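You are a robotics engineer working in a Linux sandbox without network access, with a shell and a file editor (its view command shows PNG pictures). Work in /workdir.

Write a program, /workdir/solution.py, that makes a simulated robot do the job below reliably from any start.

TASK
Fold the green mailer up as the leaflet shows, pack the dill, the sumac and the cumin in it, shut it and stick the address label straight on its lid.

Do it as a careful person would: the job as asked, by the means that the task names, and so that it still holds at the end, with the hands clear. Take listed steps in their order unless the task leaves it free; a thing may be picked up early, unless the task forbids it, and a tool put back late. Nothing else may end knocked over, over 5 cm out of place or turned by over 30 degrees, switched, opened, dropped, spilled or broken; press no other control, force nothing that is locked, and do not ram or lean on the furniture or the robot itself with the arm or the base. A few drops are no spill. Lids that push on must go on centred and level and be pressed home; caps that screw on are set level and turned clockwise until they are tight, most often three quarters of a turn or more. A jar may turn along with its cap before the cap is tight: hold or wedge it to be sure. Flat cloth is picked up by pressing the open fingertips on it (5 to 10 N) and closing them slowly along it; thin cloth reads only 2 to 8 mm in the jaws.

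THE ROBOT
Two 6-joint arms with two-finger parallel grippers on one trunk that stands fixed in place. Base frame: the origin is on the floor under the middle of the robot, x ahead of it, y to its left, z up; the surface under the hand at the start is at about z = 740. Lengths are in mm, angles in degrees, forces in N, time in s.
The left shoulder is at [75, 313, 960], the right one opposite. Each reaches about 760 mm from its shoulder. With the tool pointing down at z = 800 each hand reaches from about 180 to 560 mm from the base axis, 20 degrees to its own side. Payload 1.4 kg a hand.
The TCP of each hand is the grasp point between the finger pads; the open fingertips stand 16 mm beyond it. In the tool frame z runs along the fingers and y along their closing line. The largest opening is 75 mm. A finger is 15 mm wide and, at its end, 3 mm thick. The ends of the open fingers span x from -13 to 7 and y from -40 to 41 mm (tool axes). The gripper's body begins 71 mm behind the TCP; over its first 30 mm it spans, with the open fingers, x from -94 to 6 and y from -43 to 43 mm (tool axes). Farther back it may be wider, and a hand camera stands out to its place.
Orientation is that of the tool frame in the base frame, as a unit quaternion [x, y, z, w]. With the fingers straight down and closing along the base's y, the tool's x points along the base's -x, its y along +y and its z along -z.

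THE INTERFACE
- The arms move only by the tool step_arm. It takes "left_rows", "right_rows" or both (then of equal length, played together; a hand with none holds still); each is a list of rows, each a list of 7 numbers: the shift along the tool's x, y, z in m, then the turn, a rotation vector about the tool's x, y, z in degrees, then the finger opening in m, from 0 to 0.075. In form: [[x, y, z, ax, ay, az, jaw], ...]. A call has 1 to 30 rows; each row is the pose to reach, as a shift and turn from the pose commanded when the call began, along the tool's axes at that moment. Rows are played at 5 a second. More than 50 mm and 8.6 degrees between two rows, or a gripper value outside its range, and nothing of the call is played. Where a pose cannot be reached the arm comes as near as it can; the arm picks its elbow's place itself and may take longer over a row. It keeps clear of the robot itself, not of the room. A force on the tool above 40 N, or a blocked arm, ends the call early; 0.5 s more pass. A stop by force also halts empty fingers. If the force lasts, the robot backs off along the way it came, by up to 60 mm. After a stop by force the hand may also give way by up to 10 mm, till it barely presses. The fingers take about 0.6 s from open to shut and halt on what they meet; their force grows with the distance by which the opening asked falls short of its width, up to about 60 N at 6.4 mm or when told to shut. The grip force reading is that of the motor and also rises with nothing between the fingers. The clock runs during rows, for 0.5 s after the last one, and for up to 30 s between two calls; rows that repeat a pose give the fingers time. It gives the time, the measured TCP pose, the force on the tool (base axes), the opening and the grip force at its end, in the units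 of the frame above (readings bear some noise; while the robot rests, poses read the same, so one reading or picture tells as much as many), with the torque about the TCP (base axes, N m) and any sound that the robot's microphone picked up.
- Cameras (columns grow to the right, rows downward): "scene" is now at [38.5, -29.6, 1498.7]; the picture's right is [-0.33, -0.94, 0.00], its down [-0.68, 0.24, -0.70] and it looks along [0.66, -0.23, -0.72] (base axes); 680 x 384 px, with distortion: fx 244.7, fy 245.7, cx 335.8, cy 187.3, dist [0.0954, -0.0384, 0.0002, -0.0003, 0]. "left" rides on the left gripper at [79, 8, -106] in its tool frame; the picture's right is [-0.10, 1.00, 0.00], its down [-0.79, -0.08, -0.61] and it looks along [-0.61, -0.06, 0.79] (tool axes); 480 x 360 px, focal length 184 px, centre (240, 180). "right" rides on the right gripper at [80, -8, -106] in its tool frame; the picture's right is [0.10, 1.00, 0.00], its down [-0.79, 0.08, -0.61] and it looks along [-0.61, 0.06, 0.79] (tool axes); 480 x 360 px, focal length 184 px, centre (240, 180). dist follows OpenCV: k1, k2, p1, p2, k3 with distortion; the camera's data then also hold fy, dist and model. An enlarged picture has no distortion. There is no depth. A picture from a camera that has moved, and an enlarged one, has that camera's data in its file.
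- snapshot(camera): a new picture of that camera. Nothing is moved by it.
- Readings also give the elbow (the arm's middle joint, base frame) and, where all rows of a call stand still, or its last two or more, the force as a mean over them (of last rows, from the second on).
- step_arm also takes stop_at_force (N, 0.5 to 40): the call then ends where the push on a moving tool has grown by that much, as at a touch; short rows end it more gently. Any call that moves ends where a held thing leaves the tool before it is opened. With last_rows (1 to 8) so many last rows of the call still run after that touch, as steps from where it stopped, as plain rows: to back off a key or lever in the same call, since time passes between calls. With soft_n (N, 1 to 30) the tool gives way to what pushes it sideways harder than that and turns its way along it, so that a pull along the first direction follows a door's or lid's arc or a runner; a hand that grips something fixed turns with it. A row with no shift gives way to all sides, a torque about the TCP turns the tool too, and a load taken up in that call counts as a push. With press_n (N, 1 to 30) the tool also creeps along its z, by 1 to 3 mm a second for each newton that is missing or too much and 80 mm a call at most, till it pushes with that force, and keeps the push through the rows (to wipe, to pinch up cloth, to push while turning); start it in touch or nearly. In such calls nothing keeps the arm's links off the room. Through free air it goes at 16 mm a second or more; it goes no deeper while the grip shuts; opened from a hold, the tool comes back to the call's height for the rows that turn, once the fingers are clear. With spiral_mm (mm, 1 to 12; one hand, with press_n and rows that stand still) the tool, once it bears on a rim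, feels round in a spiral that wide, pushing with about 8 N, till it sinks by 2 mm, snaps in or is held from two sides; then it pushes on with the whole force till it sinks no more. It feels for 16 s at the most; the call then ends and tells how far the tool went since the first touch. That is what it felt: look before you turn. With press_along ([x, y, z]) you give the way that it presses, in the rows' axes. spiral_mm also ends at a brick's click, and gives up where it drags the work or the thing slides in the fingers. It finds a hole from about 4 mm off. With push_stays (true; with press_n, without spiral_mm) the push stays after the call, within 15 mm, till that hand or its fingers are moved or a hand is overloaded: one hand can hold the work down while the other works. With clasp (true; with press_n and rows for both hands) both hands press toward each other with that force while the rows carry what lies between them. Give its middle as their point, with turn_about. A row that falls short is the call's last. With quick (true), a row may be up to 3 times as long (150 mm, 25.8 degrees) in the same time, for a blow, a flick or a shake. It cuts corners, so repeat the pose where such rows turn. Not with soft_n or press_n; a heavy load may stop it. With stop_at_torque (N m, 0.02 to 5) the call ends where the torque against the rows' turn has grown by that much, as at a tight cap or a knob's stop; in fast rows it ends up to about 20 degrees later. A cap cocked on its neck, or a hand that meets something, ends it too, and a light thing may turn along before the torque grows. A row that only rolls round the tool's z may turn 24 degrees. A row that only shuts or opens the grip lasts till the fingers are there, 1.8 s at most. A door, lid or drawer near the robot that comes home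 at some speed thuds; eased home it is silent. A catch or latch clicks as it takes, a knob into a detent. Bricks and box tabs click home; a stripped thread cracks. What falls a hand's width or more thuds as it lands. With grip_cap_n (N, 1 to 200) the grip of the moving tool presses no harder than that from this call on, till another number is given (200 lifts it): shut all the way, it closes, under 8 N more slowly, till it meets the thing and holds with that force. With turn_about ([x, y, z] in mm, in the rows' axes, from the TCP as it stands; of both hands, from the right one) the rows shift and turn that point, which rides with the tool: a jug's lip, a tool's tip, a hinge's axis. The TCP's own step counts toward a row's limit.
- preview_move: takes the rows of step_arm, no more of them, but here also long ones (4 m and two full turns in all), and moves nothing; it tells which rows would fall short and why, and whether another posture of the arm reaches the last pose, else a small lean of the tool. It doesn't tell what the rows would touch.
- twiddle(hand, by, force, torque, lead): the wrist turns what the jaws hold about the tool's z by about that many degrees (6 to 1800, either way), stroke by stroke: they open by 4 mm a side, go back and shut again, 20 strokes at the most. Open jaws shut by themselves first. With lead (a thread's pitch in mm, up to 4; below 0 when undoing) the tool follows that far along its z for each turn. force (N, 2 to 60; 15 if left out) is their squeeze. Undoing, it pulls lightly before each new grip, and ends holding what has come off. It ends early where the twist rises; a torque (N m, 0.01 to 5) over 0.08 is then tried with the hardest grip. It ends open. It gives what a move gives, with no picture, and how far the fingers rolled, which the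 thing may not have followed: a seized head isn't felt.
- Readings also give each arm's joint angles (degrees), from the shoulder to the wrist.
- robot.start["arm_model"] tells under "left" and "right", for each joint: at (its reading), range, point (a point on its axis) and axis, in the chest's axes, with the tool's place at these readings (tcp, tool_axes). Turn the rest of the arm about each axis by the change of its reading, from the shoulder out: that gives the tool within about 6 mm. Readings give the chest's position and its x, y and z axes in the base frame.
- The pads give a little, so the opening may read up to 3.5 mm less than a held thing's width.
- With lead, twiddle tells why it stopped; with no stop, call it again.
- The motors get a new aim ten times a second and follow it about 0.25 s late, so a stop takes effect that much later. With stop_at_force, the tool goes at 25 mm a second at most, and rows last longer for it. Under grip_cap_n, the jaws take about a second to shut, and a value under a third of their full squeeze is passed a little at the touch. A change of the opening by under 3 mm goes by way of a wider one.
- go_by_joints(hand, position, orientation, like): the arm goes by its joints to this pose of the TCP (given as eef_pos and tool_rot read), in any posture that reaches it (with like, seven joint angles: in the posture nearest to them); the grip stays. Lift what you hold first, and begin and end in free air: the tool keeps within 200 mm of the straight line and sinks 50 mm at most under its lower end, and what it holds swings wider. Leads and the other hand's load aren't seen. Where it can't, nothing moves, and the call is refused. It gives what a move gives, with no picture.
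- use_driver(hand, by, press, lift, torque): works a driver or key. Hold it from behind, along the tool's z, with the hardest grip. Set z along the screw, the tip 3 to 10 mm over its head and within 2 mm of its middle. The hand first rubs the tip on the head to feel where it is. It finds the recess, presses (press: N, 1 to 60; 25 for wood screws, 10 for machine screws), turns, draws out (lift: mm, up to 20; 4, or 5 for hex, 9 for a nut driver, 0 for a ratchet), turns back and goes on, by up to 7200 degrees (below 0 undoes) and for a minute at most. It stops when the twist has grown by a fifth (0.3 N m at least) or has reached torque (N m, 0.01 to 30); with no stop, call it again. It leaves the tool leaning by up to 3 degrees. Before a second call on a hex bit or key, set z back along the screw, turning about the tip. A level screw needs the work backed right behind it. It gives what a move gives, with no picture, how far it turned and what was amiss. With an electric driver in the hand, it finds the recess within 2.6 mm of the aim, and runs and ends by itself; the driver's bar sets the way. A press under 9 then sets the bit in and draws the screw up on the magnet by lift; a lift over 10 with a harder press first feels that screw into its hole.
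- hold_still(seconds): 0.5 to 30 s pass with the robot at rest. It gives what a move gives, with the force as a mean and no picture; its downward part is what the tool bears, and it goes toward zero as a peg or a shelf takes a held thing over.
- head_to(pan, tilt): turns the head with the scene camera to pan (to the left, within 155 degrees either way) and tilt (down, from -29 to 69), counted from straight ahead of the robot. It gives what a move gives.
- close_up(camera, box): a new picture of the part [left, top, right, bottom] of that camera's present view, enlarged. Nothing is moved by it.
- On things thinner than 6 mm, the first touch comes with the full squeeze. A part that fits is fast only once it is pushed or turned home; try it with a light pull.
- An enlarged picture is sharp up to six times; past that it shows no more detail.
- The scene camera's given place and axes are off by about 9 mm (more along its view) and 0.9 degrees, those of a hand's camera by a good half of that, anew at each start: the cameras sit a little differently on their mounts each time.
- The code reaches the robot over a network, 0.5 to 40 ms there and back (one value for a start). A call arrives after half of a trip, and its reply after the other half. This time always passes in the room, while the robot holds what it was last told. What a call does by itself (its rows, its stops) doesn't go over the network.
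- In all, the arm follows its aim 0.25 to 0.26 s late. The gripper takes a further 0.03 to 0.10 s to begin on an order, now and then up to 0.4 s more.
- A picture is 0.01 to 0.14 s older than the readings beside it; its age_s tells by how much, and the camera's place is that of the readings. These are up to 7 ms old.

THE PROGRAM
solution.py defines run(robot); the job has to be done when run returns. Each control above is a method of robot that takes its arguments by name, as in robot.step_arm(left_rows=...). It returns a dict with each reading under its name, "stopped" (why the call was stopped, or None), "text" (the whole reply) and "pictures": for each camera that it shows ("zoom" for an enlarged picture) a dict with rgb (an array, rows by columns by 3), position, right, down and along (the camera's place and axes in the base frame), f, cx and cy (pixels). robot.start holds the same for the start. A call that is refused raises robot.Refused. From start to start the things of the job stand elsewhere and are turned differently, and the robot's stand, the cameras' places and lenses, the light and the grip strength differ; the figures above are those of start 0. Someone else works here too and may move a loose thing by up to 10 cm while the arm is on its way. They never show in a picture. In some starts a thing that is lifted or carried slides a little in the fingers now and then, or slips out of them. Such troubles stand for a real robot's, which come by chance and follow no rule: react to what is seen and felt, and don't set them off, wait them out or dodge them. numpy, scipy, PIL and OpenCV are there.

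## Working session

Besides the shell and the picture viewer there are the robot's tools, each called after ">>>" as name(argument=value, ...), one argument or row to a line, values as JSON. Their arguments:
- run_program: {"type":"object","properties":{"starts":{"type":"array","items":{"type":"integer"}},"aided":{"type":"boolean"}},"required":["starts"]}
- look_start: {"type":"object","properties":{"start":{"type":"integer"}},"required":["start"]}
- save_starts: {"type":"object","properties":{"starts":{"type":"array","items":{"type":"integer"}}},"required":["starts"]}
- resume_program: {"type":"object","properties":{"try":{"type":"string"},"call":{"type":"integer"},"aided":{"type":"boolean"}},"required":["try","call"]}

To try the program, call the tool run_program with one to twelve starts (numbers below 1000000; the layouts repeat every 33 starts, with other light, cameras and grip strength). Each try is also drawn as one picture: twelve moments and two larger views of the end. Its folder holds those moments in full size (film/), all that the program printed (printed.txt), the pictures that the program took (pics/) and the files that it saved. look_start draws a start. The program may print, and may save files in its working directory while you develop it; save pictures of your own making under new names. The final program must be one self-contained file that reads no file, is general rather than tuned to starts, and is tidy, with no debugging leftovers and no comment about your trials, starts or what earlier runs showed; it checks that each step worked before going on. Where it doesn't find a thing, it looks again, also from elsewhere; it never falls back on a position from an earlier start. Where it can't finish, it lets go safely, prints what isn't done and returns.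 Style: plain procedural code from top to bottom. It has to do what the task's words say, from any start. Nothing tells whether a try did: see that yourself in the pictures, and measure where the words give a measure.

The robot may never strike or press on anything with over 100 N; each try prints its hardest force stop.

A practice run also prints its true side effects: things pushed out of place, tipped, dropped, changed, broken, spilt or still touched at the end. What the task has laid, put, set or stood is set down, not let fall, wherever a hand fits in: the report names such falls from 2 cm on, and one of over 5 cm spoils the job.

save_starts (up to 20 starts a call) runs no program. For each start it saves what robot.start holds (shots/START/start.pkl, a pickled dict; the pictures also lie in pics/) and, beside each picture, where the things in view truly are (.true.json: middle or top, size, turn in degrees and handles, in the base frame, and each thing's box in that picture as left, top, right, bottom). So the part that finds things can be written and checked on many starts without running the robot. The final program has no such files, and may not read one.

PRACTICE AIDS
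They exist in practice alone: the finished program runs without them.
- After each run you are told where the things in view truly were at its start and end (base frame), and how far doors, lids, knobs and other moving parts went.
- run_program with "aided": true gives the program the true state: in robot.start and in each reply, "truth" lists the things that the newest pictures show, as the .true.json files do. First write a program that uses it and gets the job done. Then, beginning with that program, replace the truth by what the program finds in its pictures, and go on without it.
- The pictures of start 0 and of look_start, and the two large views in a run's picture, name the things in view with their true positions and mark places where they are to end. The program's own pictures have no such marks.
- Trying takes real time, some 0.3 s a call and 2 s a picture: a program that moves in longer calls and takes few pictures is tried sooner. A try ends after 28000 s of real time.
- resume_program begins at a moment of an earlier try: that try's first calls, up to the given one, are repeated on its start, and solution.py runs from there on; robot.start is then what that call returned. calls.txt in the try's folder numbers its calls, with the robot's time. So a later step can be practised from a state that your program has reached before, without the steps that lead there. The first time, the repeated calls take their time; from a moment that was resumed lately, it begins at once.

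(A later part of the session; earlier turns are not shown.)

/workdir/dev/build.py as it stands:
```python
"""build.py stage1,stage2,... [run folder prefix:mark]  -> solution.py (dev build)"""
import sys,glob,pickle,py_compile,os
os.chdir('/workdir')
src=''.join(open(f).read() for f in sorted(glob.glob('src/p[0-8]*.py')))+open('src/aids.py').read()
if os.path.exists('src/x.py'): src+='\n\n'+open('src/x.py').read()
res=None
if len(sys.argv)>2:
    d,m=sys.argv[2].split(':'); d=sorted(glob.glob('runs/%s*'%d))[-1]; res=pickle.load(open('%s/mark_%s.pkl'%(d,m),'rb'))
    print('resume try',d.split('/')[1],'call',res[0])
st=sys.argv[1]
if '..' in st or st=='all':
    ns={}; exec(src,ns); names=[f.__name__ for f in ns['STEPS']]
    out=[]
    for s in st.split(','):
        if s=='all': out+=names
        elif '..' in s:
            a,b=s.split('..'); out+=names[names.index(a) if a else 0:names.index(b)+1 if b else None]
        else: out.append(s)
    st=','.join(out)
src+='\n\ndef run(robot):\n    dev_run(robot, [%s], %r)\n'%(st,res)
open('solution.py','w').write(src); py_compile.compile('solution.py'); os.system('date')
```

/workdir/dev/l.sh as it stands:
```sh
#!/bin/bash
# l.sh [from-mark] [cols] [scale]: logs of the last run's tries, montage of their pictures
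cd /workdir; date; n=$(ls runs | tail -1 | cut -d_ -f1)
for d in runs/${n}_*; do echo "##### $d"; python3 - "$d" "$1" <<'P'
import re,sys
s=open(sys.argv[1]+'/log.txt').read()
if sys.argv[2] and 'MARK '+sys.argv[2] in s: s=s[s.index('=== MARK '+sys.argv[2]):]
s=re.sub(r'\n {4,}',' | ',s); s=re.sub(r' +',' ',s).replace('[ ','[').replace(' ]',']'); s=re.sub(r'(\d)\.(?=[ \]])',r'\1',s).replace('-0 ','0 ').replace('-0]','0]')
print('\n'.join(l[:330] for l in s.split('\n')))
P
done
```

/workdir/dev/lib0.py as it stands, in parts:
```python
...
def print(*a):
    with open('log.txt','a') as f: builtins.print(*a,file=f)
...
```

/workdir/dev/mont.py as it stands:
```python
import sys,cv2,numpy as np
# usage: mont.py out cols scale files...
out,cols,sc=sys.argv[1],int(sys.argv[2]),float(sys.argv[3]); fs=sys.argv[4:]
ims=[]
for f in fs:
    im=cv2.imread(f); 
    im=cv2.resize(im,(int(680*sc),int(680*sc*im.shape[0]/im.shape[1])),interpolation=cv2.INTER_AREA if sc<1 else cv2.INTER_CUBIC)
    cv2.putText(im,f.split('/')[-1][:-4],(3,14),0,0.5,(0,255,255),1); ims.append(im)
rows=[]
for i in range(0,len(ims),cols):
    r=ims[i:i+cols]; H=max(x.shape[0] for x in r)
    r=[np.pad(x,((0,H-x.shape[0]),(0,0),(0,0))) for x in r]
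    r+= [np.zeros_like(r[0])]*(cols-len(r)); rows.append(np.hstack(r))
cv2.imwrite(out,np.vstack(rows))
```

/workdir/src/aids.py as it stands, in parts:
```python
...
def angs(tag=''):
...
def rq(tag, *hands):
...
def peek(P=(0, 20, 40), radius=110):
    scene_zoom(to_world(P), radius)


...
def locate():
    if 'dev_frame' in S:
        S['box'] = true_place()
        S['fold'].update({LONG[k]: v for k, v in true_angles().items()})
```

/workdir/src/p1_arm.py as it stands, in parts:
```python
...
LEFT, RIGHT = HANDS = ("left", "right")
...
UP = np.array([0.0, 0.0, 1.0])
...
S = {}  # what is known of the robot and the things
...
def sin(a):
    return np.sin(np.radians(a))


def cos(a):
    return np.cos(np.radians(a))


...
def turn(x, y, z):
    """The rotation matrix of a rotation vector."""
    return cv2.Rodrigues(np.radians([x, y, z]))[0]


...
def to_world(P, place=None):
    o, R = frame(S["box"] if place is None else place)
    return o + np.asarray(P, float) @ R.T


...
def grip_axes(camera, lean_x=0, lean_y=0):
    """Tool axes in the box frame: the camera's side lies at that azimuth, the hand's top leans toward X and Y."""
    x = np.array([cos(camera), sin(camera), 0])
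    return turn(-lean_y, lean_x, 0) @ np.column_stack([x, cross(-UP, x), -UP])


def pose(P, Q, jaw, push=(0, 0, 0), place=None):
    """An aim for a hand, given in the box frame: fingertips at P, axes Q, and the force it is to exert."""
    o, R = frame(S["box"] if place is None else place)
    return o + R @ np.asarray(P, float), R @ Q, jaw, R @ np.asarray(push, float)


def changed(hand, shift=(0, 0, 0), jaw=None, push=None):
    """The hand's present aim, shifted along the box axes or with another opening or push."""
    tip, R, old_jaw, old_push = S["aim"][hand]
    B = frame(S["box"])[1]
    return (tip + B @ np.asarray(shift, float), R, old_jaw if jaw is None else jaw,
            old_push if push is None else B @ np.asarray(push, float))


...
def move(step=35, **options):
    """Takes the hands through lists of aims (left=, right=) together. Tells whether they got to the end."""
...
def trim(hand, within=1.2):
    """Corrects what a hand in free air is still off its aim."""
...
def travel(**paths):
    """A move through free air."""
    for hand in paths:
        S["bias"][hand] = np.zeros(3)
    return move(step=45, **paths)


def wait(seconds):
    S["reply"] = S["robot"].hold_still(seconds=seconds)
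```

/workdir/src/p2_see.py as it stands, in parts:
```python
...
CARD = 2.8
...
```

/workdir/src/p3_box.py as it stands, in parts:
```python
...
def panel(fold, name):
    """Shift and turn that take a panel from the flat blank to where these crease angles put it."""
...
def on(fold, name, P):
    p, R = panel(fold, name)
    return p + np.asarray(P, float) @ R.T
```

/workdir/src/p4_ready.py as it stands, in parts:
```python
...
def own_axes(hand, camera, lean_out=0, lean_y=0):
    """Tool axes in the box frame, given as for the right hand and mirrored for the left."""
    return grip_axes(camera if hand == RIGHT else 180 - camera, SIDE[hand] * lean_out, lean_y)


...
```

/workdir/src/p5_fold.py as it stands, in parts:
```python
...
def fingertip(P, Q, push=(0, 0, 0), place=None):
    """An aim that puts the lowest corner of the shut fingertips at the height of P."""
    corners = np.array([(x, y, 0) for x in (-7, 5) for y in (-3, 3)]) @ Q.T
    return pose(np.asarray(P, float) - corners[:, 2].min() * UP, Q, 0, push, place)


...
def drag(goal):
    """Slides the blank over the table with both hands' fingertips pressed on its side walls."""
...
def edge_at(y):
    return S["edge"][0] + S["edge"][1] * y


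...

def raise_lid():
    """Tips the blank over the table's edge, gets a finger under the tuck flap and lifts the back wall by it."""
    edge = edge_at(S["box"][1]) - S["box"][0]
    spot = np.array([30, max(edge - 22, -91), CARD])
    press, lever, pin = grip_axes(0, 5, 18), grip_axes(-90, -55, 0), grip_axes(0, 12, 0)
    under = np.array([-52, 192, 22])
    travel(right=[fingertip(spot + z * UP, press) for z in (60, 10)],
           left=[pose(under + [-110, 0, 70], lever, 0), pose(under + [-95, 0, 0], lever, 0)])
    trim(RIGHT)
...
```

>>> run_program(
  starts=[27,19],
  aided=true,
)

```text
start 27: the program ran to its end; ended at 109 s after 74 calls; force stops 0; side effects: none; picture: runs/029_start27/film.png
truly, at the start (base frame, mm): green mailer middle [412.0, 40.0, 741.0], turned -95.0 degrees; dill middle [583.0, 469.0, 759.0], turned 109.0 degrees; green mailer inside top [416.0, 40.0, 743.0], turned -95.0 degrees; sumac middle [503.0, 441.0, 759.0], turned 109.0 degrees; cumin middle [422.0, 414.0, 759.0], turned 109.0 degrees; address label middle [474.0, -328.0, 815.0], turned -94.0 degrees; label feeder middle [521.0, -331.0, 777.0], turned -94.0 degrees; green mailer right inner wall middle [397.0, -138.0, 741.0], turned to 0.0 degrees (shut 90.0, open 0.0); green mailer right wall top middle [399.0, -109.0, 741.0], turned to -0.0 degrees (shut 90.0, open 0.0); white parcel board middle [503.0, 441.0, 744.0], turned 109.0 degrees; green mailer right outer wall middle [402.0, -79.0, 741.0], turned to -0.0 degrees (shut 90.0, open 0.0); green mailer right front ear middle [332.0, -63.0, 741.0], turned to -0.0 degrees (shut 90.0, open 0.0); green mailer right back ear middle [474.0, -75.0, 741.0], turned to 0.0 degrees (shut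 90.0, open 0.0)
truly, at the end (base frame, mm): green mailer middle [333.0, 36.0, 742.0], turned -92.0 degrees; dill middle [583.0, 469.0, 759.0], turned 109.0 degrees; green mailer inside top [337.0, 36.0, 743.0], turned -92.0 degrees; sumac middle [503.0, 441.0, 759.0], turned 109.0 degrees; cumin middle [422.0, 414.0, 759.0], turned 109.0 degrees; address label middle [474.0, -328.0, 815.0], turned -94.0 degrees; green mailer back wall middle [402.0, 33.0, 755.0], turned to 30.1 degrees (shut 90.0, open 0.0); green mailer left lid wing middle [468.0, 131.0, 791.0], turned to 0.0 degrees (shut 90.0, open 0.0); green mailer front wall middle [260.0, 39.0, 742.0], turned to 0.4 degrees (shut 90.0, open 0.0); green mailer right outer wall middle [328.0, -84.0, 742.0], turned to 0.1 degrees (shut 90.0, open 0.0); green mailer right back ear middle [396.0, -77.0, 754.0], turned to 0.0 degrees (shut 90.0, open 0.0); green mailer lid middle [463.0, 30.0, 791.0], turned to 0.9 degrees (shut 90.0, open 0.0); green mailer right front ear middle [257.0, -71.0, 742.0], turned to 0.3 degrees (shut 90.0, open 0.0); green mailer right wall top middle [326.0, -114.0, 742.0], turned to 0.4 degrees (shut 90.0, open 0.0); green mailer right lid wing middle [459.0, -70.0, 791.0], turned to 0.0 degrees (shut 90.0, open 0.0); green mailer left back ear middle [405.0, 143.0, 754.0], turned to 0.1 degrees (shut 90.0, open 0.0)
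truly, parts that move: green mailer right inner wall turns from 90 (shut) to 0 (open) degrees: 0 at the start, 0 to 0 on the way, -0 at the end; green mailer right wall top turns from 90 (shut) to 0 (open) degrees: -0 at the start, -0 to 0.4 on the way, 0.4 at the end; green mailer right outer wall turns from 90 (shut) to 0 (open) degrees: -0 at the start, -0.1 to 0.1 on the way, 0.1 at the end; green mailer right front ear turns from 90 (shut) to 0 (open) degrees: -0 at the start, -0 to 0.3 on the way, 0.3 at the end; green mailer right back ear turns from 90 (shut) to 0 (open) degrees: 0 at the start, 0 to 0 on the way, 0 at the end; green mailer left inner wall turns from 90 (shut) to 0 (open) degrees: -0 at the start, -0 to -0 on the way, -0 at the end; green mailer left wall top turns from 90 (shut) to 0 (open) degrees: -0 at the start, -0 to 0.3 on the way, 0.3 at the end; green mailer left front ear turns from 90 (shut) to 0 (open) degrees: -0 at the start, -0 to 0.1 on the way, 0.1 at the end

start 19: the program ran to its end; ended at 112 s after 79 calls; force stops 0; side effects: none; picture: runs/029_start19/film.png
truly, at the start (base frame, mm): green mailer middle [365.0, -44.0, 741.0], turned -89.0 degrees; dill middle [336.0, 478.0, 759.0], turned -147.0 degrees; green mailer inside top [369.0, -44.0, 743.0], turned -89.0 degrees; sumac middle [382.0, 406.0, 759.0], turned -147.0 degrees; cumin middle [429.0, 335.0, 759.0], turned -147.0 degrees; address label middle [399.0, -329.0, 815.0], turned -109.0 degrees; green mailer front wall middle [293.0, -44.0, 741.0], turned to 0.0 degrees (shut 90.0, open 0.0); green mailer left front ear middle [293.0, 65.0, 741.0], turned to -0.0 degrees (shut 90.0, open 0.0); green mailer left outer wall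 middle [364.0, 76.0, 741.0], turned to -0.0 degrees (shut 90.0, open 0.0); green mailer right front ear middle [295.0, -154.0, 741.0], turned to -0.0 degrees (shut 90.0, open 0.0); green mailer left wall top middle [364.0, 106.0, 741.0], turned to -0.0 degrees (shut 90.0, open 0.0); green mailer back wall middle [439.0, -43.0, 741.0], turned to -0.0 degrees (shut 90.0, open 0.0); green mailer left inner wall middle [364.0, 135.0, 741.0], turned to -0.0 degrees (shut 90.0, open 0.0); green mailer left back ear middle [436.0, 67.0, 741.0], turned to 0.0 degrees (shut 90.0, open 0.0); green mailer right outer wall middle [367.0, -164.0, 741.0], turned to -0.0 degrees (shut 90.0, open 0.0); green mailer right wall top middle [367.0, -194.0, 741.0], turned to -0.0 degrees (shut 90.0, open 0.0)
truly, at the end (base frame, mm): green mailer middle [284.0, -38.0, 742.0], turned -93.0 degrees; green mailer inside top [288.0, -39.0, 743.0], turned -93.0 degrees; sumac middle [382.0, 406.0, 759.0], turned -147.0 degrees; cumin middle [429.0, 335.0, 759.0], turned -147.0 degrees; green mailer left lid wing middle [422.0, 55.0, 789.0], turned to 0.0 degrees (shut 90.0, open 0.0); green mailer back wall middle [354.0, -42.0, 754.0], turned to 28.4 degrees (shut 90.0, open 0.0); green mailer front wall middle [212.0, -34.0, 742.0], turned to 0.5 degrees (shut 90.0, open 0.0); green mailer right outer wall middle [277.0, -158.0, 742.0], turned to 0.2 degrees (shut 90.0, open 0.0); green mailer right back ear middle [346.0, -152.0, 753.0], turned to 0.0 degrees (shut 90.0, open 0.0); green mailer right front ear middle [207.0, -144.0, 742.0], turned to 0.6 degrees (shut 90.0, open 0.0); green mailer lid middle [417.0, -46.0, 789.0], turned to 0.8 degrees (shut 90.0, open 0.0); green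 mailer left back ear middle [359.0, 67.0, 753.0], turned to 0.0 degrees (shut 90.0, open 0.0); green mailer right wall top middle [276.0, -188.0, 742.0], turned to 0.3 degrees (shut 90.0, open 0.0); green mailer right lid wing middle [411.0, -147.0, 789.0], turned to 0.0 degrees (shut 90.0, open 0.0); green mailer right inner wall middle [274.0, -217.0, 742.0], turned to -0.0 degrees (shut 90.0, open 0.0); green mailer left outer wall middle [291.0, 81.0, 742.0], turned to 0.0 degrees (shut 90.0, open 0.0)
truly, parts that move: green mailer front wall turns from 90 (shut) to 0 (open) degrees: 0 at the start, -1.5 to 0.5 on the way, 0.5 at the end; green mailer left front ear turns from 90 (shut) to 0 (open) degrees: -0 at the start, -0 to 0.1 on the way, 0.1 at the end; green mailer left outer wall turns from 90 (shut) to 0 (open) degrees: -0 at the start, -0 to -0 on the way, 0 at the end; green mailer right front ear turns from 90 (shut) to 0 (open) degrees: -0 at the start, -0 to 0.6 on the way, 0.6 at the end; green mailer left wall top turns from 90 (shut) to 0 (open) degrees: -0 at the start, -0 to 0.3 on the way, 0.3 at the end; green mailer back wall turns from 90 (shut) to 0 (open) degrees: -0 at the start, -0 to 67.6 on the way, 28.4 at the end; green mailer left inner wall turns from 90 (shut) to 0 (open) degrees: -0 at the start, -0 to -0 on the way, -0 at the end; green mailer left back ear turns from 90 (shut) to 0 (open) degrees: 0 at the start, 0 to 0 on the way, 0 at the end
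```

```bash
cd /workdir; cat >> dev/l.sh <<'E'
fs=$(for d in runs/${n}_*; do ls $d/pics/*.png | grep -v -E '/000_' | grep -E "${PAT:-zoom}" | tail -${N:-4}; done); [ -n "$fs" ] && python3 dev/mont.py /tmp/m.png ${2:-4} ${3:-0.6} $fs
E
dev/l.sh calibrate_arms
```

```text
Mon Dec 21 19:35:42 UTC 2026
##### runs/029_start19
=== MARK calibrate_arms call 56 t 75.7 cpu 9
edge [213.8 0] goal [282 -40 -89.8]
dragged [23.3 -2.4 -0.3]
dragged [1.3 0.6 0.7]
#61 t86 off L tip [-118.5 -12.2 62.7] err [-1.4 1.8 -1.1] rot [1 1 0] F [-1 0 -2] op 0.3 g46
#61 t86 off R tip [117 -12.4 64.7] err [1.6 1.9 0.9] rot [1 0 0] F [0 0 -1] op 0.0 g46 | box [283.2 -39.4 -89.1] z1 tilt0 off [0 0 0] 
=== MARK square_blank call 61 t 86.2 cpu 9
#65 t93 over L tip [-144.9 194.1 21] err [2.1 2.1 -1] rot [1 0 0] F [0 0 1] op 0.3 g45
#65 t93 over R tip [31 -91.5 14.5] err [1 -0.5 0.4] rot [0 0 0] F [-2 2 -2] op 0.0 g46 | box [283.2 -39.4 -89.1] z1 tilt0 off [0 0 0] 
#66 t95 tipped R tip [30.2 -89.9 -2.5] err [0.2 0.1 1.6] rot [0 1 0] F [-1 0 4] op 0.0 g46 | box [279.2 -39.4 -89.1] z22 tilt18 off [-0.1 -4 0] fw=-1.5
#68 t96 under L tip [-50.7 191.5 22.4] err [1.3 -0.5 0.4] rot [1 0 -1] F [-1 -4 3] op 0.3 g46 | box [279.2 -39.4 -89.1] z23 tilt18 off [-0.1 -4 0] fw=-1.5
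#69 t98 let R tip [33.9 -95.6 18.4] err [3.9 -4.6 2.2] rot [-1 0 0] F [0 1 -2] op 0.0 g46 | box [278.2 -44.4 -91.1] z10 tilt8 off [4.9 -5.1 -2] fw=-1.2
#72 t102 pinned L tip [-50.9 194.7 19.7] err [1.1 2.7 -2.3] rot [1 1 0] F [-1 -3 1] op 0.3 g46
#72 t102 pinned R tip [32.9 23.7 2.6] err [2.9 1.7 -1.2] rot [1 0 0] F [1 0 17] op 0.0 g46 | box [280.2 -45.4 -92.1] z0 tilt0 off [5.9 -3.1 -3] bw=9.2 lid=6.1
#73 t104 lift L tip [-55.1 170 87.9] err [-3.1 -2.1 -4.9] rot [0 1 0] F [-1 6 -4] op 0.3 g46
#73 t104 lift R tip [33.2 24.2 2.4] err [3.2 2.2 -1.4] rot [1 0 0] F [2 -2 17] op 0.0 g46 | box [281.2 -45.4 -93.1] z0 tilt0 off [6 -2.1 -4] bw=31.7 lid=10.4
#74 t106 lift L tip [-54.3 120.8 132.7] err [-2.3 2.9 -5.3] rot [1 1 0] F [-3 5 -3] op 0.3 g46
#74 t106 lift R tip [34.1 24.4 2.5] err [4.1 2.4 -1.3] rot [1 -1 0] F [2 -1 16] op 0.0 g46 | box [282.2 -45.4 -93.1] z0 tilt0 off [6 -1.1 -4] bw=59 lid=9.1
 #75 TEXT left hand out of reach, approached as far as the arm can: row 3 (row 3: the arm would meet the other arm; short by 6.0 mm and 0.0 degrees)
#75 t107 lift L tip [-54.4 101.1 141.4] err [0 0 0] rot [0 0 0] F [-1 8 -4] op 0.3 g45
#75 t107 lift R tip [34.1 24.5 2.6] err [4.1 2.5 -1.2] rot [1 -1 0] F [2 -1 16] op 0.0 g45 | box [282.2 -45.4 -94.1] z0 tilt0 off [6 -1.1 -5] bw=67.6 lid=8.7 tuck=-3.3
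#78 t112 raised L tip [-160.1 156.6 83.1] err [8.2 -14.4 0.8] rot [-3 -2 0] F [1 -5 2] op 0.3 g46
#78 t112 raised R tip [29.3 6.6 55.9] err [5.6 0.8 2.1] rot [1 -1 0] F [-2 3 -1] op 0.0 g46 | box [281.2 -45.4 -93.1] z1 tilt0 off [0 0 0] bw=28.4 lid=0.8 tuck=-3.3?
=== MARK raise_lid call 79 t 112.3 cpu 10

##### runs/029_start27
=== MARK calibrate_arms call 54 t 73.1 cpu 8
edge [273.9 0] goal [342 35.3 -90.2]
dragged [26.2 2.3 -1.2]
dragged [2.2 1.5 -0.2]
#59 t84 off L tip [-115.9 -19.5 64.2] err [-2.4 1.2 0.3] rot [0 1 0] F [1 -1 -2] op 0.0 g45
#59 t84 off R tip [120.8 -8.6 63.8] err [2.8 1.4 0] rot [0 -1 0] F [0 0 -2] op 0.0 g44 | box [344.2 36.8 -90.4] z1 tilt0 off [0 0 0] 
=== MARK square_blank call 59 t 84.0 cpu 9
#60 t88 over L tip [-146.8 191.6 21.7] err [0.2 -0.4 -0.3] rot [0 0 0] F [1 -6 2] op 0.0 g44
#60 t88 over R tip [29.1 -91.6 14.7] err [-0.9 -0.6 0.5] rot [0 0 0] F [0 1 1] op 0.0 g44 | box [344.2 36.8 -90.4] z1 tilt0 off [0 0 0] 
#61 t91 tipped R tip [27.9 -88.9 -3] err [-2.1 1.1 0.7] rot [0 1 0] F [1 -1 4] op 0.0 g45 | box [338.2 36.9 -90.4] z26 tilt21 off [0 -6 0] fw=-1.7
#63 t92 under L tip [-51.3 190.9 20.5] err [0.7 -1.1 -1.5] rot [0 0 0] F [0 7 -2] op 0.0 g45 | box [339.2 36.9 -90.4] z25 tilt20 off [0 -5 0] fw=-1.7
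#64 t94 let R tip [32 -95.3 16.8] err [2 -4.3 0.6] rot [-1 0 0] F [-1 0 -2] op 0.0 g44 | box [340.1 32.9 -92.4] z10 tilt8 off [4 -4 -2] fw=-1.1
#67 t98 pinned L tip [-51.7 194.1 19] err [0.3 2.1 -3] rot [1 1 0] F [-1 1 -3] op 0.0 g44
#67 t98 pinned R tip [29.9 24.5 1.4] err [-0.1 2.5 -2.4] rot [1 0 0] F [-1 -1 22] op 0.0 g44 | box [341.1 31.9 -92.4] z0 tilt0 off [5 -3 -2] bw=9.1 lid=6
#68 t100 lift L tip [-54.9 171.5 88.1] err [-2.9 -0.5 -4.7] rot [0 1 0] F [-3 7 -3] op 0.0 g45
#68 t100 lift R tip [30.8 25.6 1.2] err [0.8 3.6 -2.6] rot [1 -1 0] F [1 -1 22] op 0.0 g44 | box [342.1 31.8 -93.4] z0 tilt0 off [5 -2 -3] bw=31.6 lid=11
#69 t102 lift L tip [-55.4 122.1 132.1] err [-3.4 4.3 -5.9] rot [1 2 0] F [-3 6 -2] op 0.0 g44
#69 t102 lift R tip [31 25.7 1.2] err [1 3.7 -2.6] rot [1 -1 0] F [2 -1 23] op 0.0 g44 | box [342.1 31.8 -93.4] z0 tilt0 off [5 -2 -3] bw=58 lid=9.6
 #70 TEXT the right forearm leant on something, up to 6 N
#70 t103 lift L tip [-57.6 93.7 142.3] err [-5.6 21.2 -10.3] rot [6 2 1] F [-3 11 -5] op 0.0 g44
#70 t103 lift R tip [31.6 25.8 1.4] err [1.6 3.8 -2.4] rot [1 -1 0] F [2 -2 20] op 0.0 g44 | box [341.1 31.9 -92.4] z0 tilt0 off [5 -3 -2] bw=69.3 lid=8.4 tuck=-8.6
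 #72 TEXT the right forearm leant on something, up to 7 N
#73 t109 raised L tip [-161.9 174.5 83.4] err [-0.6 -3.3 1.2] rot [-1 0 0] F [2 -6 1] op 0.0 g45
#73 t109 raised R tip [28 6.4 53] err [3.2 0.5 -0.8] rot [0 -1 0] F [-3 3 -2] op 0.0 g44 | box [341.1 31.9 -92.4] z1 tilt0 off [0 0 0] bw=30.1 lid=0.9 tuck=-8.6?
=== MARK raise_lid call 74 t 108.6 cpu 9
```

View /tmp/m.png

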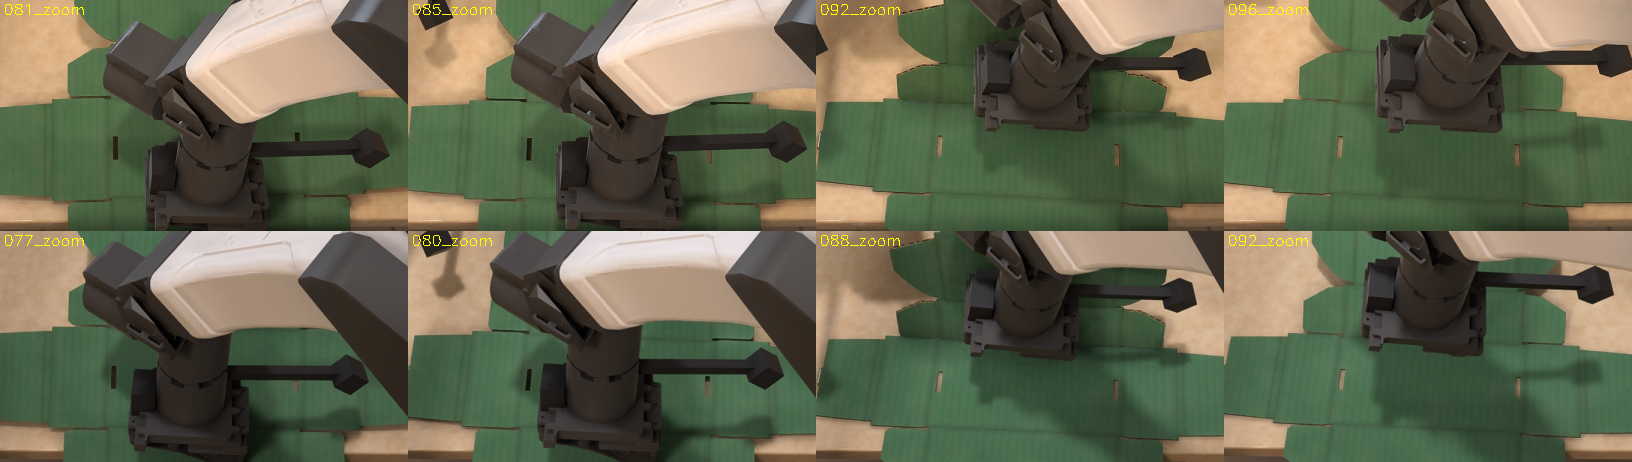

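```bash
cd /workdir; cat > src/x.py <<'E'
def x1():
    edge = edge_at(S["box"][1]) - S["box"][0]
    spot = np.array([30, max(edge - 22, -91), CARD])
    press, lever, pin = grip_axes(0, 5, 18), grip_axes(-90, -55, 0), grip_axes(0, 35, -22)
    under = np.array([-52, 192, 22])
    travel(right=[fingertip(spot + z * UP, press) for z in (60, 10)],
           left=[pose(under + [-110, 0, 70], lever, 0), pose(under + [-95, 0, 0], lever, 0)])
    move(step=2.5, right=[fingertip(spot, press), fingertip(spot + [0, 1, -0.38 * (edge - spot[1])], press)])
    move(step=25, left=[pose(under, lever, 0)])
    move(step=5, right=[fingertip(spot + 12 * UP, press)])
    spot = np.array([45, -8, CARD])
    move(right=[fingertip(spot + z * UP, pin) for z in (55, 22)])
    move(step=5, right=[fingertip(spot, pin), fingertip(spot, pin, -24 * UP)])
    locate()
    rq("pinned", *HANDS)
    def at(angle, loaded):
        fold = {"back": angle, "lid": 10 * loaded}
        return pose(on(fold, "tuck", [-52, 200, -6 - 18 * max(0, cos(angle + 14))]), lever, 0, 2.5 * loaded * panel(fold, "tuck")[1][:, 2])
    now = 10
    for peak, dwell in ((35, 0), (50, 0), (68, 0), (68, 8), (90, 0), (108, 0), (108, 8)):
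        move(step=20, left=[at(a, 1) for a in np.linspace(now, peak, 5)] + [at(peak, 1)])
        rq('peak%d' % peak, LEFT)
        if dwell:
            wait(dwell); rq('dwell', LEFT)
        now = max(5, peak * 0.5 - 15)
        move(step=20, left=[at(a, 0) for a in np.linspace(peak, now, 5)])
        angs('free')
        wait(3); angs('3s')
    rq('end', RIGHT)
    peek()
E
python3 dev/build.py x1 029_start27:square_blank
```

```text
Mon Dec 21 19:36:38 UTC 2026
resume try 029_start27 call 59
```

>>> resume_program(
  try="029_start27",
  call=59,
  aided=true,
)

```text
start 27: the program ran to its end; ended at 180 s after 30 calls; force stops 0; side effects: parcel is still touched; picture: runs/030_start27/film.png
truly, at the start (base frame, mm): green mailer middle [412.0, 40.0, 741.0], turned -95.0 degrees; dill middle [583.0, 469.0, 759.0], turned 109.0 degrees; green mailer inside top [416.0, 40.0, 743.0], turned -95.0 degrees; sumac middle [503.0, 441.0, 759.0], turned 109.0 degrees; cumin middle [422.0, 414.0, 759.0], turned 109.0 degrees; address label middle [474.0, -328.0, 815.0], turned -94.0 degrees; label feeder middle [521.0, -331.0, 777.0], turned -94.0 degrees; green mailer right inner wall middle [397.0, -138.0, 741.0], turned to 0.0 degrees (shut 90.0, open 0.0); green mailer right wall top middle [399.0, -109.0, 741.0], turned to -0.0 degrees (shut 90.0, open 0.0); white parcel board middle [503.0, 441.0, 744.0], turned 109.0 degrees; green mailer right outer wall middle [402.0, -79.0, 741.0], turned to -0.0 degrees (shut 90.0, open 0.0); green mailer right front ear middle [332.0, -63.0, 741.0], turned to -0.0 degrees (shut 90.0, open 0.0); green mailer right back ear middle [474.0, -75.0, 741.0], turned to 0.0 degrees (shut 90.0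, open 0.0)
truly, at the end (base frame, mm): green mailer middle [343.0, 38.0, 741.0], turned -97.0 degrees; dill middle [583.0, 469.0, 759.0], turned 109.0 degrees; green mailer inside top [347.0, 38.0, 743.0], turned -97.0 degrees; sumac middle [503.0, 441.0, 759.0], turned 109.0 degrees; cumin middle [422.0, 414.0, 759.0], turned 109.0 degrees; green mailer left lid wing middle [448.0, 127.0, 828.0], turned to 0.0 degrees (shut 90.0, open 0.0); green mailer right outer wall middle [328.0, -81.0, 742.0], turned to 0.2 degrees (shut 90.0, open 0.0); green mailer front wall middle [271.0, 47.0, 742.0], turned to 1.1 degrees (shut 90.0, open 0.0); green mailer back wall middle [402.0, 31.0, 765.0], turned to 60.9 degrees (shut 90.0, open 0.0); green mailer right front ear middle [258.0, -62.0, 742.0], turned to 0.2 degrees (shut 90.0, open 0.0); green mailer right back ear middle [388.0, -78.0, 763.0], turned to 0.0 degrees (shut 90.0, open 0.0); green mailer tuck flap middle [466.0, 23.0, 888.0], turned to 1.5 degrees (shut 90.0, open 0.0); green mailer right wall top middle [324.0, -111.0, 742.0], turned to 0.4 degrees (shut 90.0, open 0.0); green mailer lid middle [435.0, 27.0, 828.0], turned to 1.2 degrees (shut 90.0, open 0.0); green mailer left back ear middle [415.0, 140.0, 763.0], turned to 0.1 degrees (shut 90.0, open 0.0); green mailer right inner wall middle [321.0, -139.0, 742.0], turned to -0.0 degrees (shut 90.0, open 0.0)
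truly, parts that move: green mailer right inner wall turns from 90 (shut) to 0 (open) degrees: 0 at the start, 0 to 0 on the way, -0 at the end; green mailer right wall top turns from 90 (shut) to 0 (open) degrees: -0 at the start, -0 to 0.4 on the way, 0.4 at the end; green mailer right outer wall turns from 90 (shut) to 0 (open) degrees: -0 at the start, -0.1 to 0.2 on the way, 0.2 at the end; green mailer right front ear turns from 90 (shut) to 0 (open) degrees: -0 at the start, -0 to 0.2 on the way, 0.2 at the end; green mailer right back ear turns from 90 (shut) to 0 (open) degrees: 0 at the start, 0 to 0 on the way, 0 at the end; green mailer left inner wall turns from 90 (shut) to 0 (open) degrees: -0 at the start, -0 to -0 on the way, -0 at the end; green mailer left wall top turns from 90 (shut) to 0 (open) degrees: -0 at the start, -0 to 0.3 on the way, 0.3 at the end; green mailer left front ear turns from 90 (shut) to 0 (open) degrees: -0 at the start, -0 to -0 on the way, 0 at the end
```

```bash
cd /workdir; dev/l.sh
```

```text
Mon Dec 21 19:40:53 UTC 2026
##### runs/030_start27
#65 t98 pinned L tip [-65.1 194.1 18.8] err [-0.1 4.2 -3.2] rot [1 1 0] F [-1 6 -2] op 0.0 g44
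#65 t98 pinned R tip [39.6 -2.6 6.6] err [-2.7 2.2 0] rot [1 1 0] F [7 -7 21] op 0.0 g44 | box [343.1 33.8 -93.4] z0 tilt0 off [0 0 0] bw=9 fw=1.3 lid=6.1
#66 t100 peak35 L tip [-53.3 181.1 85.8] err [-1.3 6.6 -3.6] rot [2 1 0] F [-3 9 -3] op 0.0 g45 | box [350.1 31.8 -97.4] z0 tilt0 off [1.6 7.1 -4] bw=31.4 fw=1.2 lid=11.3 | free box [350.1 31.8 -98.4] z0 tilt0 off [1.6 7.1 -5] bw=7.3 fw=1.2 lid=-1.8 | 3s box [351.1 31.8 -98.4] z0 tilt0 off [1.6 8.1 -5] bw=7.3 fw=1.2 lid=-1.8
#69 t108 peak50 L tip [-53.5 147.5 117.5] err [-1.5 3.5 -3.9] rot [1 1 0] F [-3 7 -4] op 0.0 g44 | box [355.1 29.8 -101.4] z0 tilt0 off [3.4 12.2 -8] bw=54 fw=1.2 lid=8.5 | free box [353.1 30.8 -99.4] z0 tilt0 off [2.5 10.1 -6] bw=6.6 fw=1.2 lid=-3.7 | 3s box [353.1 30.8 -99.4] z0 tilt0 off [2.5 10.1 -6] bw=6.4 fw=1.2 lid=-3.7
#72 t118 peak68 L tip [-54.2 101 142] err [-2.2 4.2 -4.8] rot [2 1 0] F [-2 6 -2] op 0.0 g44 | box [354.1 29.8 -101.4] z0 tilt0 off [3.4 11.2 -8] bw=74.7 fw=1.2 lid=7.9 | free box [352.1 31.8 -99.4] z0 tilt0 off [1.5 9.1 -6] bw=17.9 fw=1.2 lid=-2.1 | 3s box [352.1 31.8 -99.4] z0 tilt0 off [1.5 9.1 -6] bw=17.8 fw=1.2 lid=-2.1
#75 t126 peak68 L tip [-53.2 102 143] err [-1.2 5.1 -3.8] rot [2 1 0] F [-2 7 -1] op 0.0 g45 | box [354.1 30.8 -101.4] z0 tilt0 off [2.4 11.1 -8] bw=74.9 fw=1.2 lid=7.3
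#76 t134 dwell L tip [-53 102 143.3] err [-1 5.1 -3.6] rot [2 1 0] F [-2 4 -2] op 0.0 g45 | box [354.1 30.8 -101.4] z0 tilt0 off [2.4 11.1 -8] bw=75 fw=1.2 lid=7.3 | free box [354.1 30.8 -101.4] z0 tilt0 off [2.4 11.1 -8] bw=38 fw=1.2 | 3s box [354.1 30.8 -101.4] z0 tilt0 off [2.4 11.1 -8] bw=38 fw=1.2
#79 t144 peak90 L tip [-51.5 39.1 152] err [0.5 2.9 -2.7] rot [1 0 0] F [-1 5 -1] op 0.0 g45 | box [356.1 29.8 -102.4] z0 tilt0 off [3.3 13.2 -9] bw=98.9 fw=1.2 lid=6.8 | free box [355.1 30.8 -102.4] z0 tilt0 off [2.4 12.1 -9] bw=45.1 fw=1.1 lid=1.1 | 3s box [356.1 30.8 -102.4] z0 tilt0 off [2.3 13.1 -9] bw=45.1 fw=1.1 lid=1.1
#82 t154 peak108 L tip [-50.5 -1.2 144.2] err [1.5 9.4 0.2] rot [3 0 0] F [-1 5 1] op 0.0 g45 | box [352.1 32.8 -98.4] z0 tilt0 off [0.5 9 -5] bw=108 fw=1.1 lid=9.8 rwg=-3.2 tuck=3.6 | free box [352.1 32.8 -98.4] z0 tilt0 off [0.5 9 -5] bw=51.4 fw=1.1 lid=1.1 rwg=-3.2? tuck=1.5 | 3s box [352.1 32.8 -98.4] z0 tilt0 off [0.5 9 -5]
#85 t164 peak108 L tip [-50.2 -2.4 144.6] err [1.8 8.2 0.6] rot [2 -1 0] F [-2 7 1] op 0.0 g44 | box [351.1 33.8 -97.4] z0 tilt0 off [-0.4 8 -4] bw=109.5 fw=1.1 lid=7.7 rwg=-3.5 tuck=2.6
#86 t173 dwell L tip [-50.4 -2.7 144.5] err [1.6 7.9 0.6] rot [3 -1 0] F [0 6 1] op 0.0 g44 | box [351.1 33.8 -97.4] z0 tilt0 off [-0.4 8 -4] bw=109.5 fw=1.1 lid=7.7 rwg=-3.3 tuck=2.6 | free box [351.1 33.8 -97.4] z0 tilt0 off [-0.4 8 -4] bw=60.9 fw=1.1 lid=1.2 rwg=-3.3? tuck=1.5 | 3s box [351.1 33.8 -97.4] z0 tilt0 off [-0.4 8 
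#88 t179 end R tip [38.1 0.3 7.3] err [-4.3 5.1 0.6] rot [2 2 0] F [1 -1 11] op 0.0 g44 | box [351.1 33.8 -97.4] z0 tilt0 off [-0.4 8 -4] bw=60.9 fw=1.1 lid=1.2 rwg=-3.3? tuck=1.5
=== MARK x1 call 89 t 179.4 cpu 1
```

```bash
cd /workdir; cat > src/x.py <<'E'
def x2():
    lever, pin = grip_axes(-90, -55, 0), grip_axes(0, 38, -28)
    locate()
    move(right=[fingertip([50, -12, 20], pin)])
    move(step=5, right=[fingertip([50, -14, CARD], pin), fingertip([50, -14, CARD], pin, -24 * UP)])
    def at(angle, loaded):
        fold = {"back": angle, "lid": 8 * loaded}
        return pose(on(fold, "tuck", [-52, 200, -6 - 18 * max(0, cos(angle + 14))]), lever, 0, 2.5 * loaded * panel(fold, "tuck")[1][:, 2])
    now = 45
    for peak, dwell in ((106, 0), (106, 0), (106, 30), (106, 60)):
        move(step=30, left=[at(a, 1) for a in np.linspace(now, peak, 4)] + [at(peak, 1)])
        angs('peak')
        for k in range(dwell // 30):
            wait(30); rq('dwell', LEFT)
        now = 50
        move(step=30, left=[at(a, 0) for a in np.linspace(peak, now, 4)])
        rq('free', LEFT)
    wait(20); angs('20s')
E
python3 dev/build.py x2 030_start27:x1
```

```text
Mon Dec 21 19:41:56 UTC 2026
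resume try 030_start27 call 89
```

>>> resume_program(
  try="030_start27",
  call=89,
  aided=true,
)

```text
start 27: the program ran to its end; ended at 312 s after 14 calls; force stops 0; side effects: parcel is still touched; picture: runs/031_start27/film.png
truly, at the start (base frame, mm): green mailer middle [412.0, 40.0, 741.0], turned -95.0 degrees; dill middle [583.0, 469.0, 759.0], turned 109.0 degrees; green mailer inside top [416.0, 40.0, 743.0], turned -95.0 degrees; sumac middle [503.0, 441.0, 759.0], turned 109.0 degrees; cumin middle [422.0, 414.0, 759.0], turned 109.0 degrees; address label middle [474.0, -328.0, 815.0], turned -94.0 degrees; label feeder middle [521.0, -331.0, 777.0], turned -94.0 degrees; green mailer right inner wall middle [397.0, -138.0, 741.0], turned to 0.0 degrees (shut 90.0, open 0.0); green mailer right wall top middle [399.0, -109.0, 741.0], turned to -0.0 degrees (shut 90.0, open 0.0); white parcel board middle [503.0, 441.0, 744.0], turned 109.0 degrees; green mailer right outer wall middle [402.0, -79.0, 741.0], turned to -0.0 degrees (shut 90.0, open 0.0); green mailer right front ear middle [332.0, -63.0, 741.0], turned to -0.0 degrees (shut 90.0, open 0.0); green mailer right back ear middle [474.0, -75.0, 741.0], turned to 0.0 degrees (shut 90.0, open 0.0)
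truly, at the end (base frame, mm): green mailer middle [334.0, 34.0, 741.0], turned -97.0 degrees; green mailer inside top [338.0, 34.0, 743.0], turned -97.0 degrees; sumac middle [503.0, 441.0, 759.0], turned 109.0 degrees; address label middle [474.0, -328.0, 815.0], turned -94.0 degrees; green mailer right outer wall middle [319.0, -85.0, 742.0], turned to 0.1 degrees (shut 90.0, open 0.0); green mailer left lid wing middle [440.0, 122.0, 827.0], turned to 0.0 degrees (shut 90.0, open 0.0); green mailer front wall middle [262.0, 43.0, 742.0], turned to 1.0 degrees (shut 90.0, open 0.0); green mailer right front ear middle [249.0, -66.0, 742.0], turned to 0.1 degrees (shut 90.0, open 0.0); green mailer tuck flap middle [459.0, 18.0, 887.0], turned to 1.3 degrees (shut 90.0, open 0.0); green mailer back wall middle [393.0, 26.0, 765.0], turned to 60.6 degrees (shut 90.0, open 0.0); green mailer right back ear middle [379.0, -82.0, 763.0], turned to 0.0 degrees (shut 90.0, open 0.0); green mailer right wall top middle [315.0, -114.0, 742.0], turned to 0.3 degrees (shut 90.0, open 0.0); green mailer lid middle [427.0, 22.0, 827.0], turned to 1.2 degrees (shut 90.0, open 0.0); green mailer right inner wall middle [311.0, -143.0, 742.0], turned to -0.0 degrees (shut 90.0, open 0.0); green mailer right lid wing middle [415.0, -78.0, 827.0], turned to -1.1 degrees (shut 90.0, open 0.0); green mailer left back ear middle [407.0, 136.0, 763.0], turned to 0.0 degrees (shut 90.0, open 0.0)
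truly, parts that move: green mailer right inner wall turns from 90 (shut) to 0 (open) degrees: 0 at the start, 0 to 0 on the way, -0 at the end; green mailer right wall top turns from 90 (shut) to 0 (open) degrees: -0 at the start, -0 to 0.4 on the way, 0.3 at the end; green mailer right outer wall turns from 90 (shut) to 0 (open) degrees: -0 at the start, -0.1 to 0.2 on the way, 0.1 at the end; green mailer right front ear turns from 90 (shut) to 0 (open) degrees: -0 at the start, -0 to 0.2 on the way, 0.1 at the end; green mailer right back ear turns from 90 (shut) to 0 (open) degrees: 0 at the start, 0 to 0 on the way, 0 at the end; green mailer left outer wall turns from 90 (shut) to 0 (open) degrees: -0 at the start, -0 to -0 on the way, -0 at the end; green mailer left wall top turns from 90 (shut) to 0 (open) degrees: 0.3 at the start, 0.3 to 0.3 on the way, 0.3 at the end; green mailer left front ear turns from 90 (shut) to 0 (open) degrees: 0 at the start, 0 to 0 on the way, 0 at the end
```

```bash
cd /workdir; sed -i 's/l\[:330\]/l[:600]/' dev/l.sh; dev/l.sh
```

```text
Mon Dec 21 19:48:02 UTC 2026
##### runs/031_start27
 peak box [343.1 29.8 -98.4] z0 tilt0 off [4.8 -6.5 -1] bw=105 fw=1.1 lid=4.6 rwg=-1.2 tuck=1.4
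#93 t187 free L tip [-51.9 155.7 111.3] err [0.1 -1.2 2.1] rot [0 0 0] F [0 -6 -1] op 0.0 g45 | box [343.1 29.8 -98.4] z0 tilt0 off [4.8 -6.5 -1] bw=60.6 fw=1.1 lid=1.2 rwg=-1.2 tuck=1.4 | peak box [343.1 29.8 -98.4] z0 tilt0 off [4.8 -6.5 -1] bw=105.2 fw=1.1 lid=4.5 rwg=-1.2 tuck=1.4
#95 t192 free L tip [-51.1 156.1 110.8] err [0.9 -0.8 1.6] rot [0 0 0] F [1 -5 0] op 0.0 g45 | box [343.1 29.8 -98.4] z0 tilt0 off [4.8 -6.5 -1] bw=60.6 fw=1.1 lid=1.2 rwg=-1.2 tuck=1.4 | peak box [343.1 29.8 -98.4] z0 tilt0 off [4.8 -6.5 -1] bw=105.2 fw=1.1 lid=4.6 rwg=-1.2 tuck=1.4
#97 t224 dwell L tip [-50.1 -0.1 147.3] err [1.9 2.1 0.1] rot [1 0 0] F [0 2 0] op 0.0 g44 | box [343.1 29.8 -98.4] z0 tilt0 off [4.8 -6.5 -1] bw=104.9 fw=1.1 lid=4.6 rwg=-1.2 tuck=1.4
#98 t226 free L tip [-50.7 155.6 110] err [1.3 -1.3 0.8] rot [0 0 0] F [1 -6 0] op 0.0 g44 | box [343.1 29.8 -98.4] z0 tilt0 off [4.8 -6.5 -1] bw=60.6 fw=1.1 lid=1.2 rwg=-1.2 tuck=1.4 | peak box [343.1 29.8 -98.4] z0 tilt0 off [4.8 -6.5 -1] bw=105.1 fw=1.1 lid=4.7 rwg=-1.2 tuck=1.4
#100 t259 dwell L tip [-50.7 -0.7 147.2] err [1.3 1.5 0] rot [1 0 0] F [-1 2 1] op 0.0 g45 | box [342.1 29.8 -97.4] z0 tilt0 off [4.9 -7.5 0] bw=105 fw=1 lid=4.7 rwg=-1.1 tuck=1.4
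#101 t290 dwell L tip [-50.6 -0.6 147.4] err [1.4 1.6 0.3] rot [1 0 0] F [0 1 1] op 0.0 g44 | box [342.1 29.8 -97.4] z0 tilt0 off [4.9 -7.5 0] bw=104.8 fw=1 lid=4.7 rwg=-1.1 tuck=1.3
#102 t291 free L tip [-51.3 155.6 109] err [0.7 -1.2 -0.1] rot [0 0 0] F [2 -6 0] op 0.0 g44 | box [342.1 29.8 -97.4] z0 tilt0 off [4.9 -7.5 0] bw=60.6 fw=1 lid=1.2 rwg=-1.1 tuck=1.3 | 20s box [342.1 29.8 -97.4] z0 tilt0 off [4.9 -7.5 0] bw=60.6 fw=1 lid=1.2 rwg=-1.1 tuck=1.3
=== MARK x2 call 103 t 312.0 cpu 1
```

```bash
cd /workdir; rm src/x.py; python3 - <<'E'
s=open('/workdir/src/p5_fold.py').read()
s=s[:s.index("def raise_lid():")]
s+='''def peak_for(rest):
    """How far a crease has to be bent and held to stay at rest."""
    return 18 + rest / 0.66


def lever_aim(angle, loaded, x=-52):
    """The left hand's slanted finger under the tuck flap, with the back wall at that angle."""
    fold = {"back": angle, "lid": loaded * np.interp(angle, [0, 25, 100], [0, 11, 6])}
    P = on(fold, "tuck", [x, 200, -5 - 18 * max(0, cos(angle + 14))])
    far = np.clip((to_world(P)[0] - 545) / 2.5, 0, 16)
    return pose(P, grip_axes(-90, -55, -far), 0, 2 * loaded * panel(fold, "tuck")[1][:, 2])


def lever_lid(start, peak):
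    """Bends the back wall to peak by the tuck flap, lets it spring back and draws the finger out."""
    move(step=18, left=[lever_aim(angle, 1) for angle in np.linspace(start, peak, 9)])
    wait(4)
    rq("peak", *HANDS); peek()
    low = 0.66 * (peak - 18) - 10
    move(step=25, left=[lever_aim(angle, 0) for angle in np.linspace(peak, low, 6)] + [lever_aim(low, 0, -150)])


def raise_lid():
    """Tips the blank over the table's edge, gets a finger under the tuck flap and lifts the back wall by it."""
    edge = edge_at(S["box"][1]) - S["box"][0]
    spot, press = np.array([25, max(edge - 22, -91), CARD]), grip_axes(0, 5, 18 if S["box"][0] < 330 else 0)
    beside = lever_aim(16, 0, -150)
    travel(right=[fingertip(spot + z * UP, press) for z in (60, 10)],
           left=[(beside[0] + 70 * UP, *beside[1:]), beside])
    trim(RIGHT)
    move(step=2.5, right=[fingertip(spot, press), fingertip(spot + [0, 1, -0.38 * (edge - spot[1])], press)])
    rq("tipped", RIGHT)
    move(step=25, left=[lever_aim(16, 0)])
    move(step=5, right=[fingertip(spot + 14 * UP, press)])
    spot, pin = np.array([15, max(5, edge + 48), CARD]), grip_axes(0, 33, 0)
    move(right=[fingertip(spot + z * UP, pin) for z in (55, 25)])
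    move(step=5, right=[fingertip(spot, pin), fingertip(spot, pin, -22 * UP)])
    locate()
    rq("pinned", *HANDS)
    lever_lid(20, 84 - 0.5 * (spot[1] - 5))
    move(step=20, right=[fingertip(spot, pin), fingertip(spot + [20, -10, 60], pin)])
    locate()
    rq("raised", *HANDS)


def working_place():
    y = np.clip(S["box"][1], -40, 40)
    return np.array([max(372, edge_at(y) + 55), y, -90])


def move_back():
    drag(working_place())


def wall_grip(x, tilt, angle, jaw, lean, push=(0, 0, 0), out=0):
    """A hand on the front wall, which stands at angle to the table while the base is tipped back by tilt."""
    crease = np.array([x, 46.5 - 93 * cos(tilt), CARD / 2 + 93 * sin(tilt)])
    Q = turn(90 - angle, 0, 0) @ grip_axes(0 if lean > 0 else 180, lean)
    return pose(crease + 24 * np.array([0, -cos(angle), sin(angle)]) - out * Q[:, 2], Q, jaw, push)


def raise_front():
    """Presses the lid down, which lifts the front wall off the table, takes that wall and folds it up."""
    tilt, press = S["fold"]["back"], own_axes(LEFT, -20, 20, -15)
    lid = [fingertip(on({"back": angle}, "lid", [-25, 128, CARD + gap]), press)
           for angle, gap in ((tilt, 60), (tilt, 14), *((a, 1) for a in np.linspace(tilt, 0, 5)))]
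    travel(left=lid[:2], right=[pose([120, -70, 190], grip_axes(0, 10, -20), 70)])
    move(step=10, left=lid[2:] + [fingertip([-25, 128, CARD], press, -8 * UP)])
    rq("pressed", LEFT); peek()
    start = max(tilt, 56)
    grip = wall_grip(40, tilt, tilt, 70, 5)[0], wall_grip(40, tilt, start, 70, 5)[1], 70, np.zeros(3)
    travel(right=[(grip[0] - 55 * grip[1][:, 2], *grip[1:])])
    move(step=15, right=[grip])
    move(right=[changed(RIGHT, jaw=jaw) for jaw in (50, 30, 15, 0, 0)])
    rq("gripped", *HANDS); peek()
    move(step=25, left=[fingertip([-25, 128, CARD], press), fingertip([-60, 120, 60], press), fingertip([-190, 60, 110], press)])
    move(step=10, right=[wall_grip(40, tilt * (1 - t), start + (80 - start) * t, 0, 5, -5 * t * UP) for t in np.linspace(0.1, 1, 6)])
    rq("down", RIGHT)
    move(right=[wall_grip(40, 0, angle, 0, 5, -9 * UP) for angle in (85, 95, 105, 110)])
    rq("over", RIGHT); peek()
    move(right=[wall_grip(40, 0, angle, 0, 5, -4 * UP) for angle in (100, 85, 75)])
    move(right=[wall_grip(40, 0, 75, jaw, 5) for jaw in (30, 60)] + [wall_grip(40, 0, 75, 60, 5, out=45)])
    locate()
    rq("let", RIGHT)


def crease_front():
    """One finger stands on the base while the other, closing, lays the front wall over toward it."""
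    Q = grip_axes(0, 8, 20)
    across = Q[:, 1] * -np.sign(Q[1, 1])
    foot, peak = np.array([35, 2, CARD + 1.7]), peak_for(84)
    normal = np.array([0, -sin(peak), -cos(peak)])
    last = (CARD / 2 - (foot - [0, -46.5, CARD / 2]) @ normal) / (across @ normal)

    def aim(jaw, z, push):
        return pose(foot + across * jaw / 2 + z * UP, Q, jaw, -push * UP)

    travel(right=[pose([35, -46, 85], Q, 75), pose([35, -46, 40], Q, 75)])
    move(step=6, right=[aim(75, 10, 0), aim(75, 0, 0), aim(75, 0, 23)])
    rq("stand", RIGHT)
    move(right=[aim(jaw, 0, 23) for jaw in np.linspace(75, last, 11)[1:]])
    wait(4)
    rq("creased", RIGHT); peek()
    move(right=[aim(jaw, 0, 23) for jaw in np.linspace(last, 75, 6)[1:]])
    move(step=15, right=[aim(75, 0, 0), aim(75, 55, 0)])
    locate()
    rq("let", RIGHT)


def crease_back():
    """The right hand holds the right flap down while the left lays the lid far over the base."""
    Q, start = grip_axes(-90), S["fold"]["back"] - 10
    beside = lever_aim(start, 0, -150)
    travel(right=[pose([172, 22, z], Q, 52) for z in (110, 16)], left=[beside])
    move(step=6, right=[pose([172, 22, CARD], Q, 52), pose([172, 22, CARD], Q, 52, -24 * UP)])
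    move(step=25, left=[lever_aim(start, 0)])
    rq("held", *HANDS)
    lever_lid(start + 5, peak_for(84))
    move(step=25, right=[pose([172, 22, z], Q, 52) for z in (CARD, 110)])
    locate()
    rq("let", *HANDS); peek()


STEPS = [wake_up, survey, calibrate_arms, square_blank, raise_lid, move_back, raise_front, crease_front, crease_back]
'''
open('/workdir/src/p5_fold.py','w').write(s)
E
cat > dev/mockx.py <<'E'
def mark(name):
    if len(sys.argv)==2: print('  --',name,m.n)
    Z['fold'].update({'raise_lid':{'back':43},'raise_front':{'front':60},'crease_front':{'front':84},'crease_back':{'back':84}}.get(name,{}))
ns['mark']=mark
E
python3 dev/build.py all; python3 dev/mock2.py 27; python3 dev/mock2.py 19 3 13
```

```text
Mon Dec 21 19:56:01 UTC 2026
START 27
  -- wake_up 1
  -- survey 1
  -- calibrate_arms 27
  -- square_blank 31
  -- raise_lid 40
  -- move_back 44
  -- raise_front 54
  -- crease_front 59
  -- crease_back 65
calls 65 clock 164
START 19
calls 65 clock 165
START 3
call 32 right body 8 bodyc row 17
call 33 right body 10 bodyc row 3
call 35 right body 8 bodyc row 4
calls 65 clock 167
START 13
calls 63 clock 161
```

```bash
cd /workdir; python3 dev/build.py raise_lid.. 029_start27:square_blank
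```

```text
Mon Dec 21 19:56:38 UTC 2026
resume try 029_start27 call 59
```

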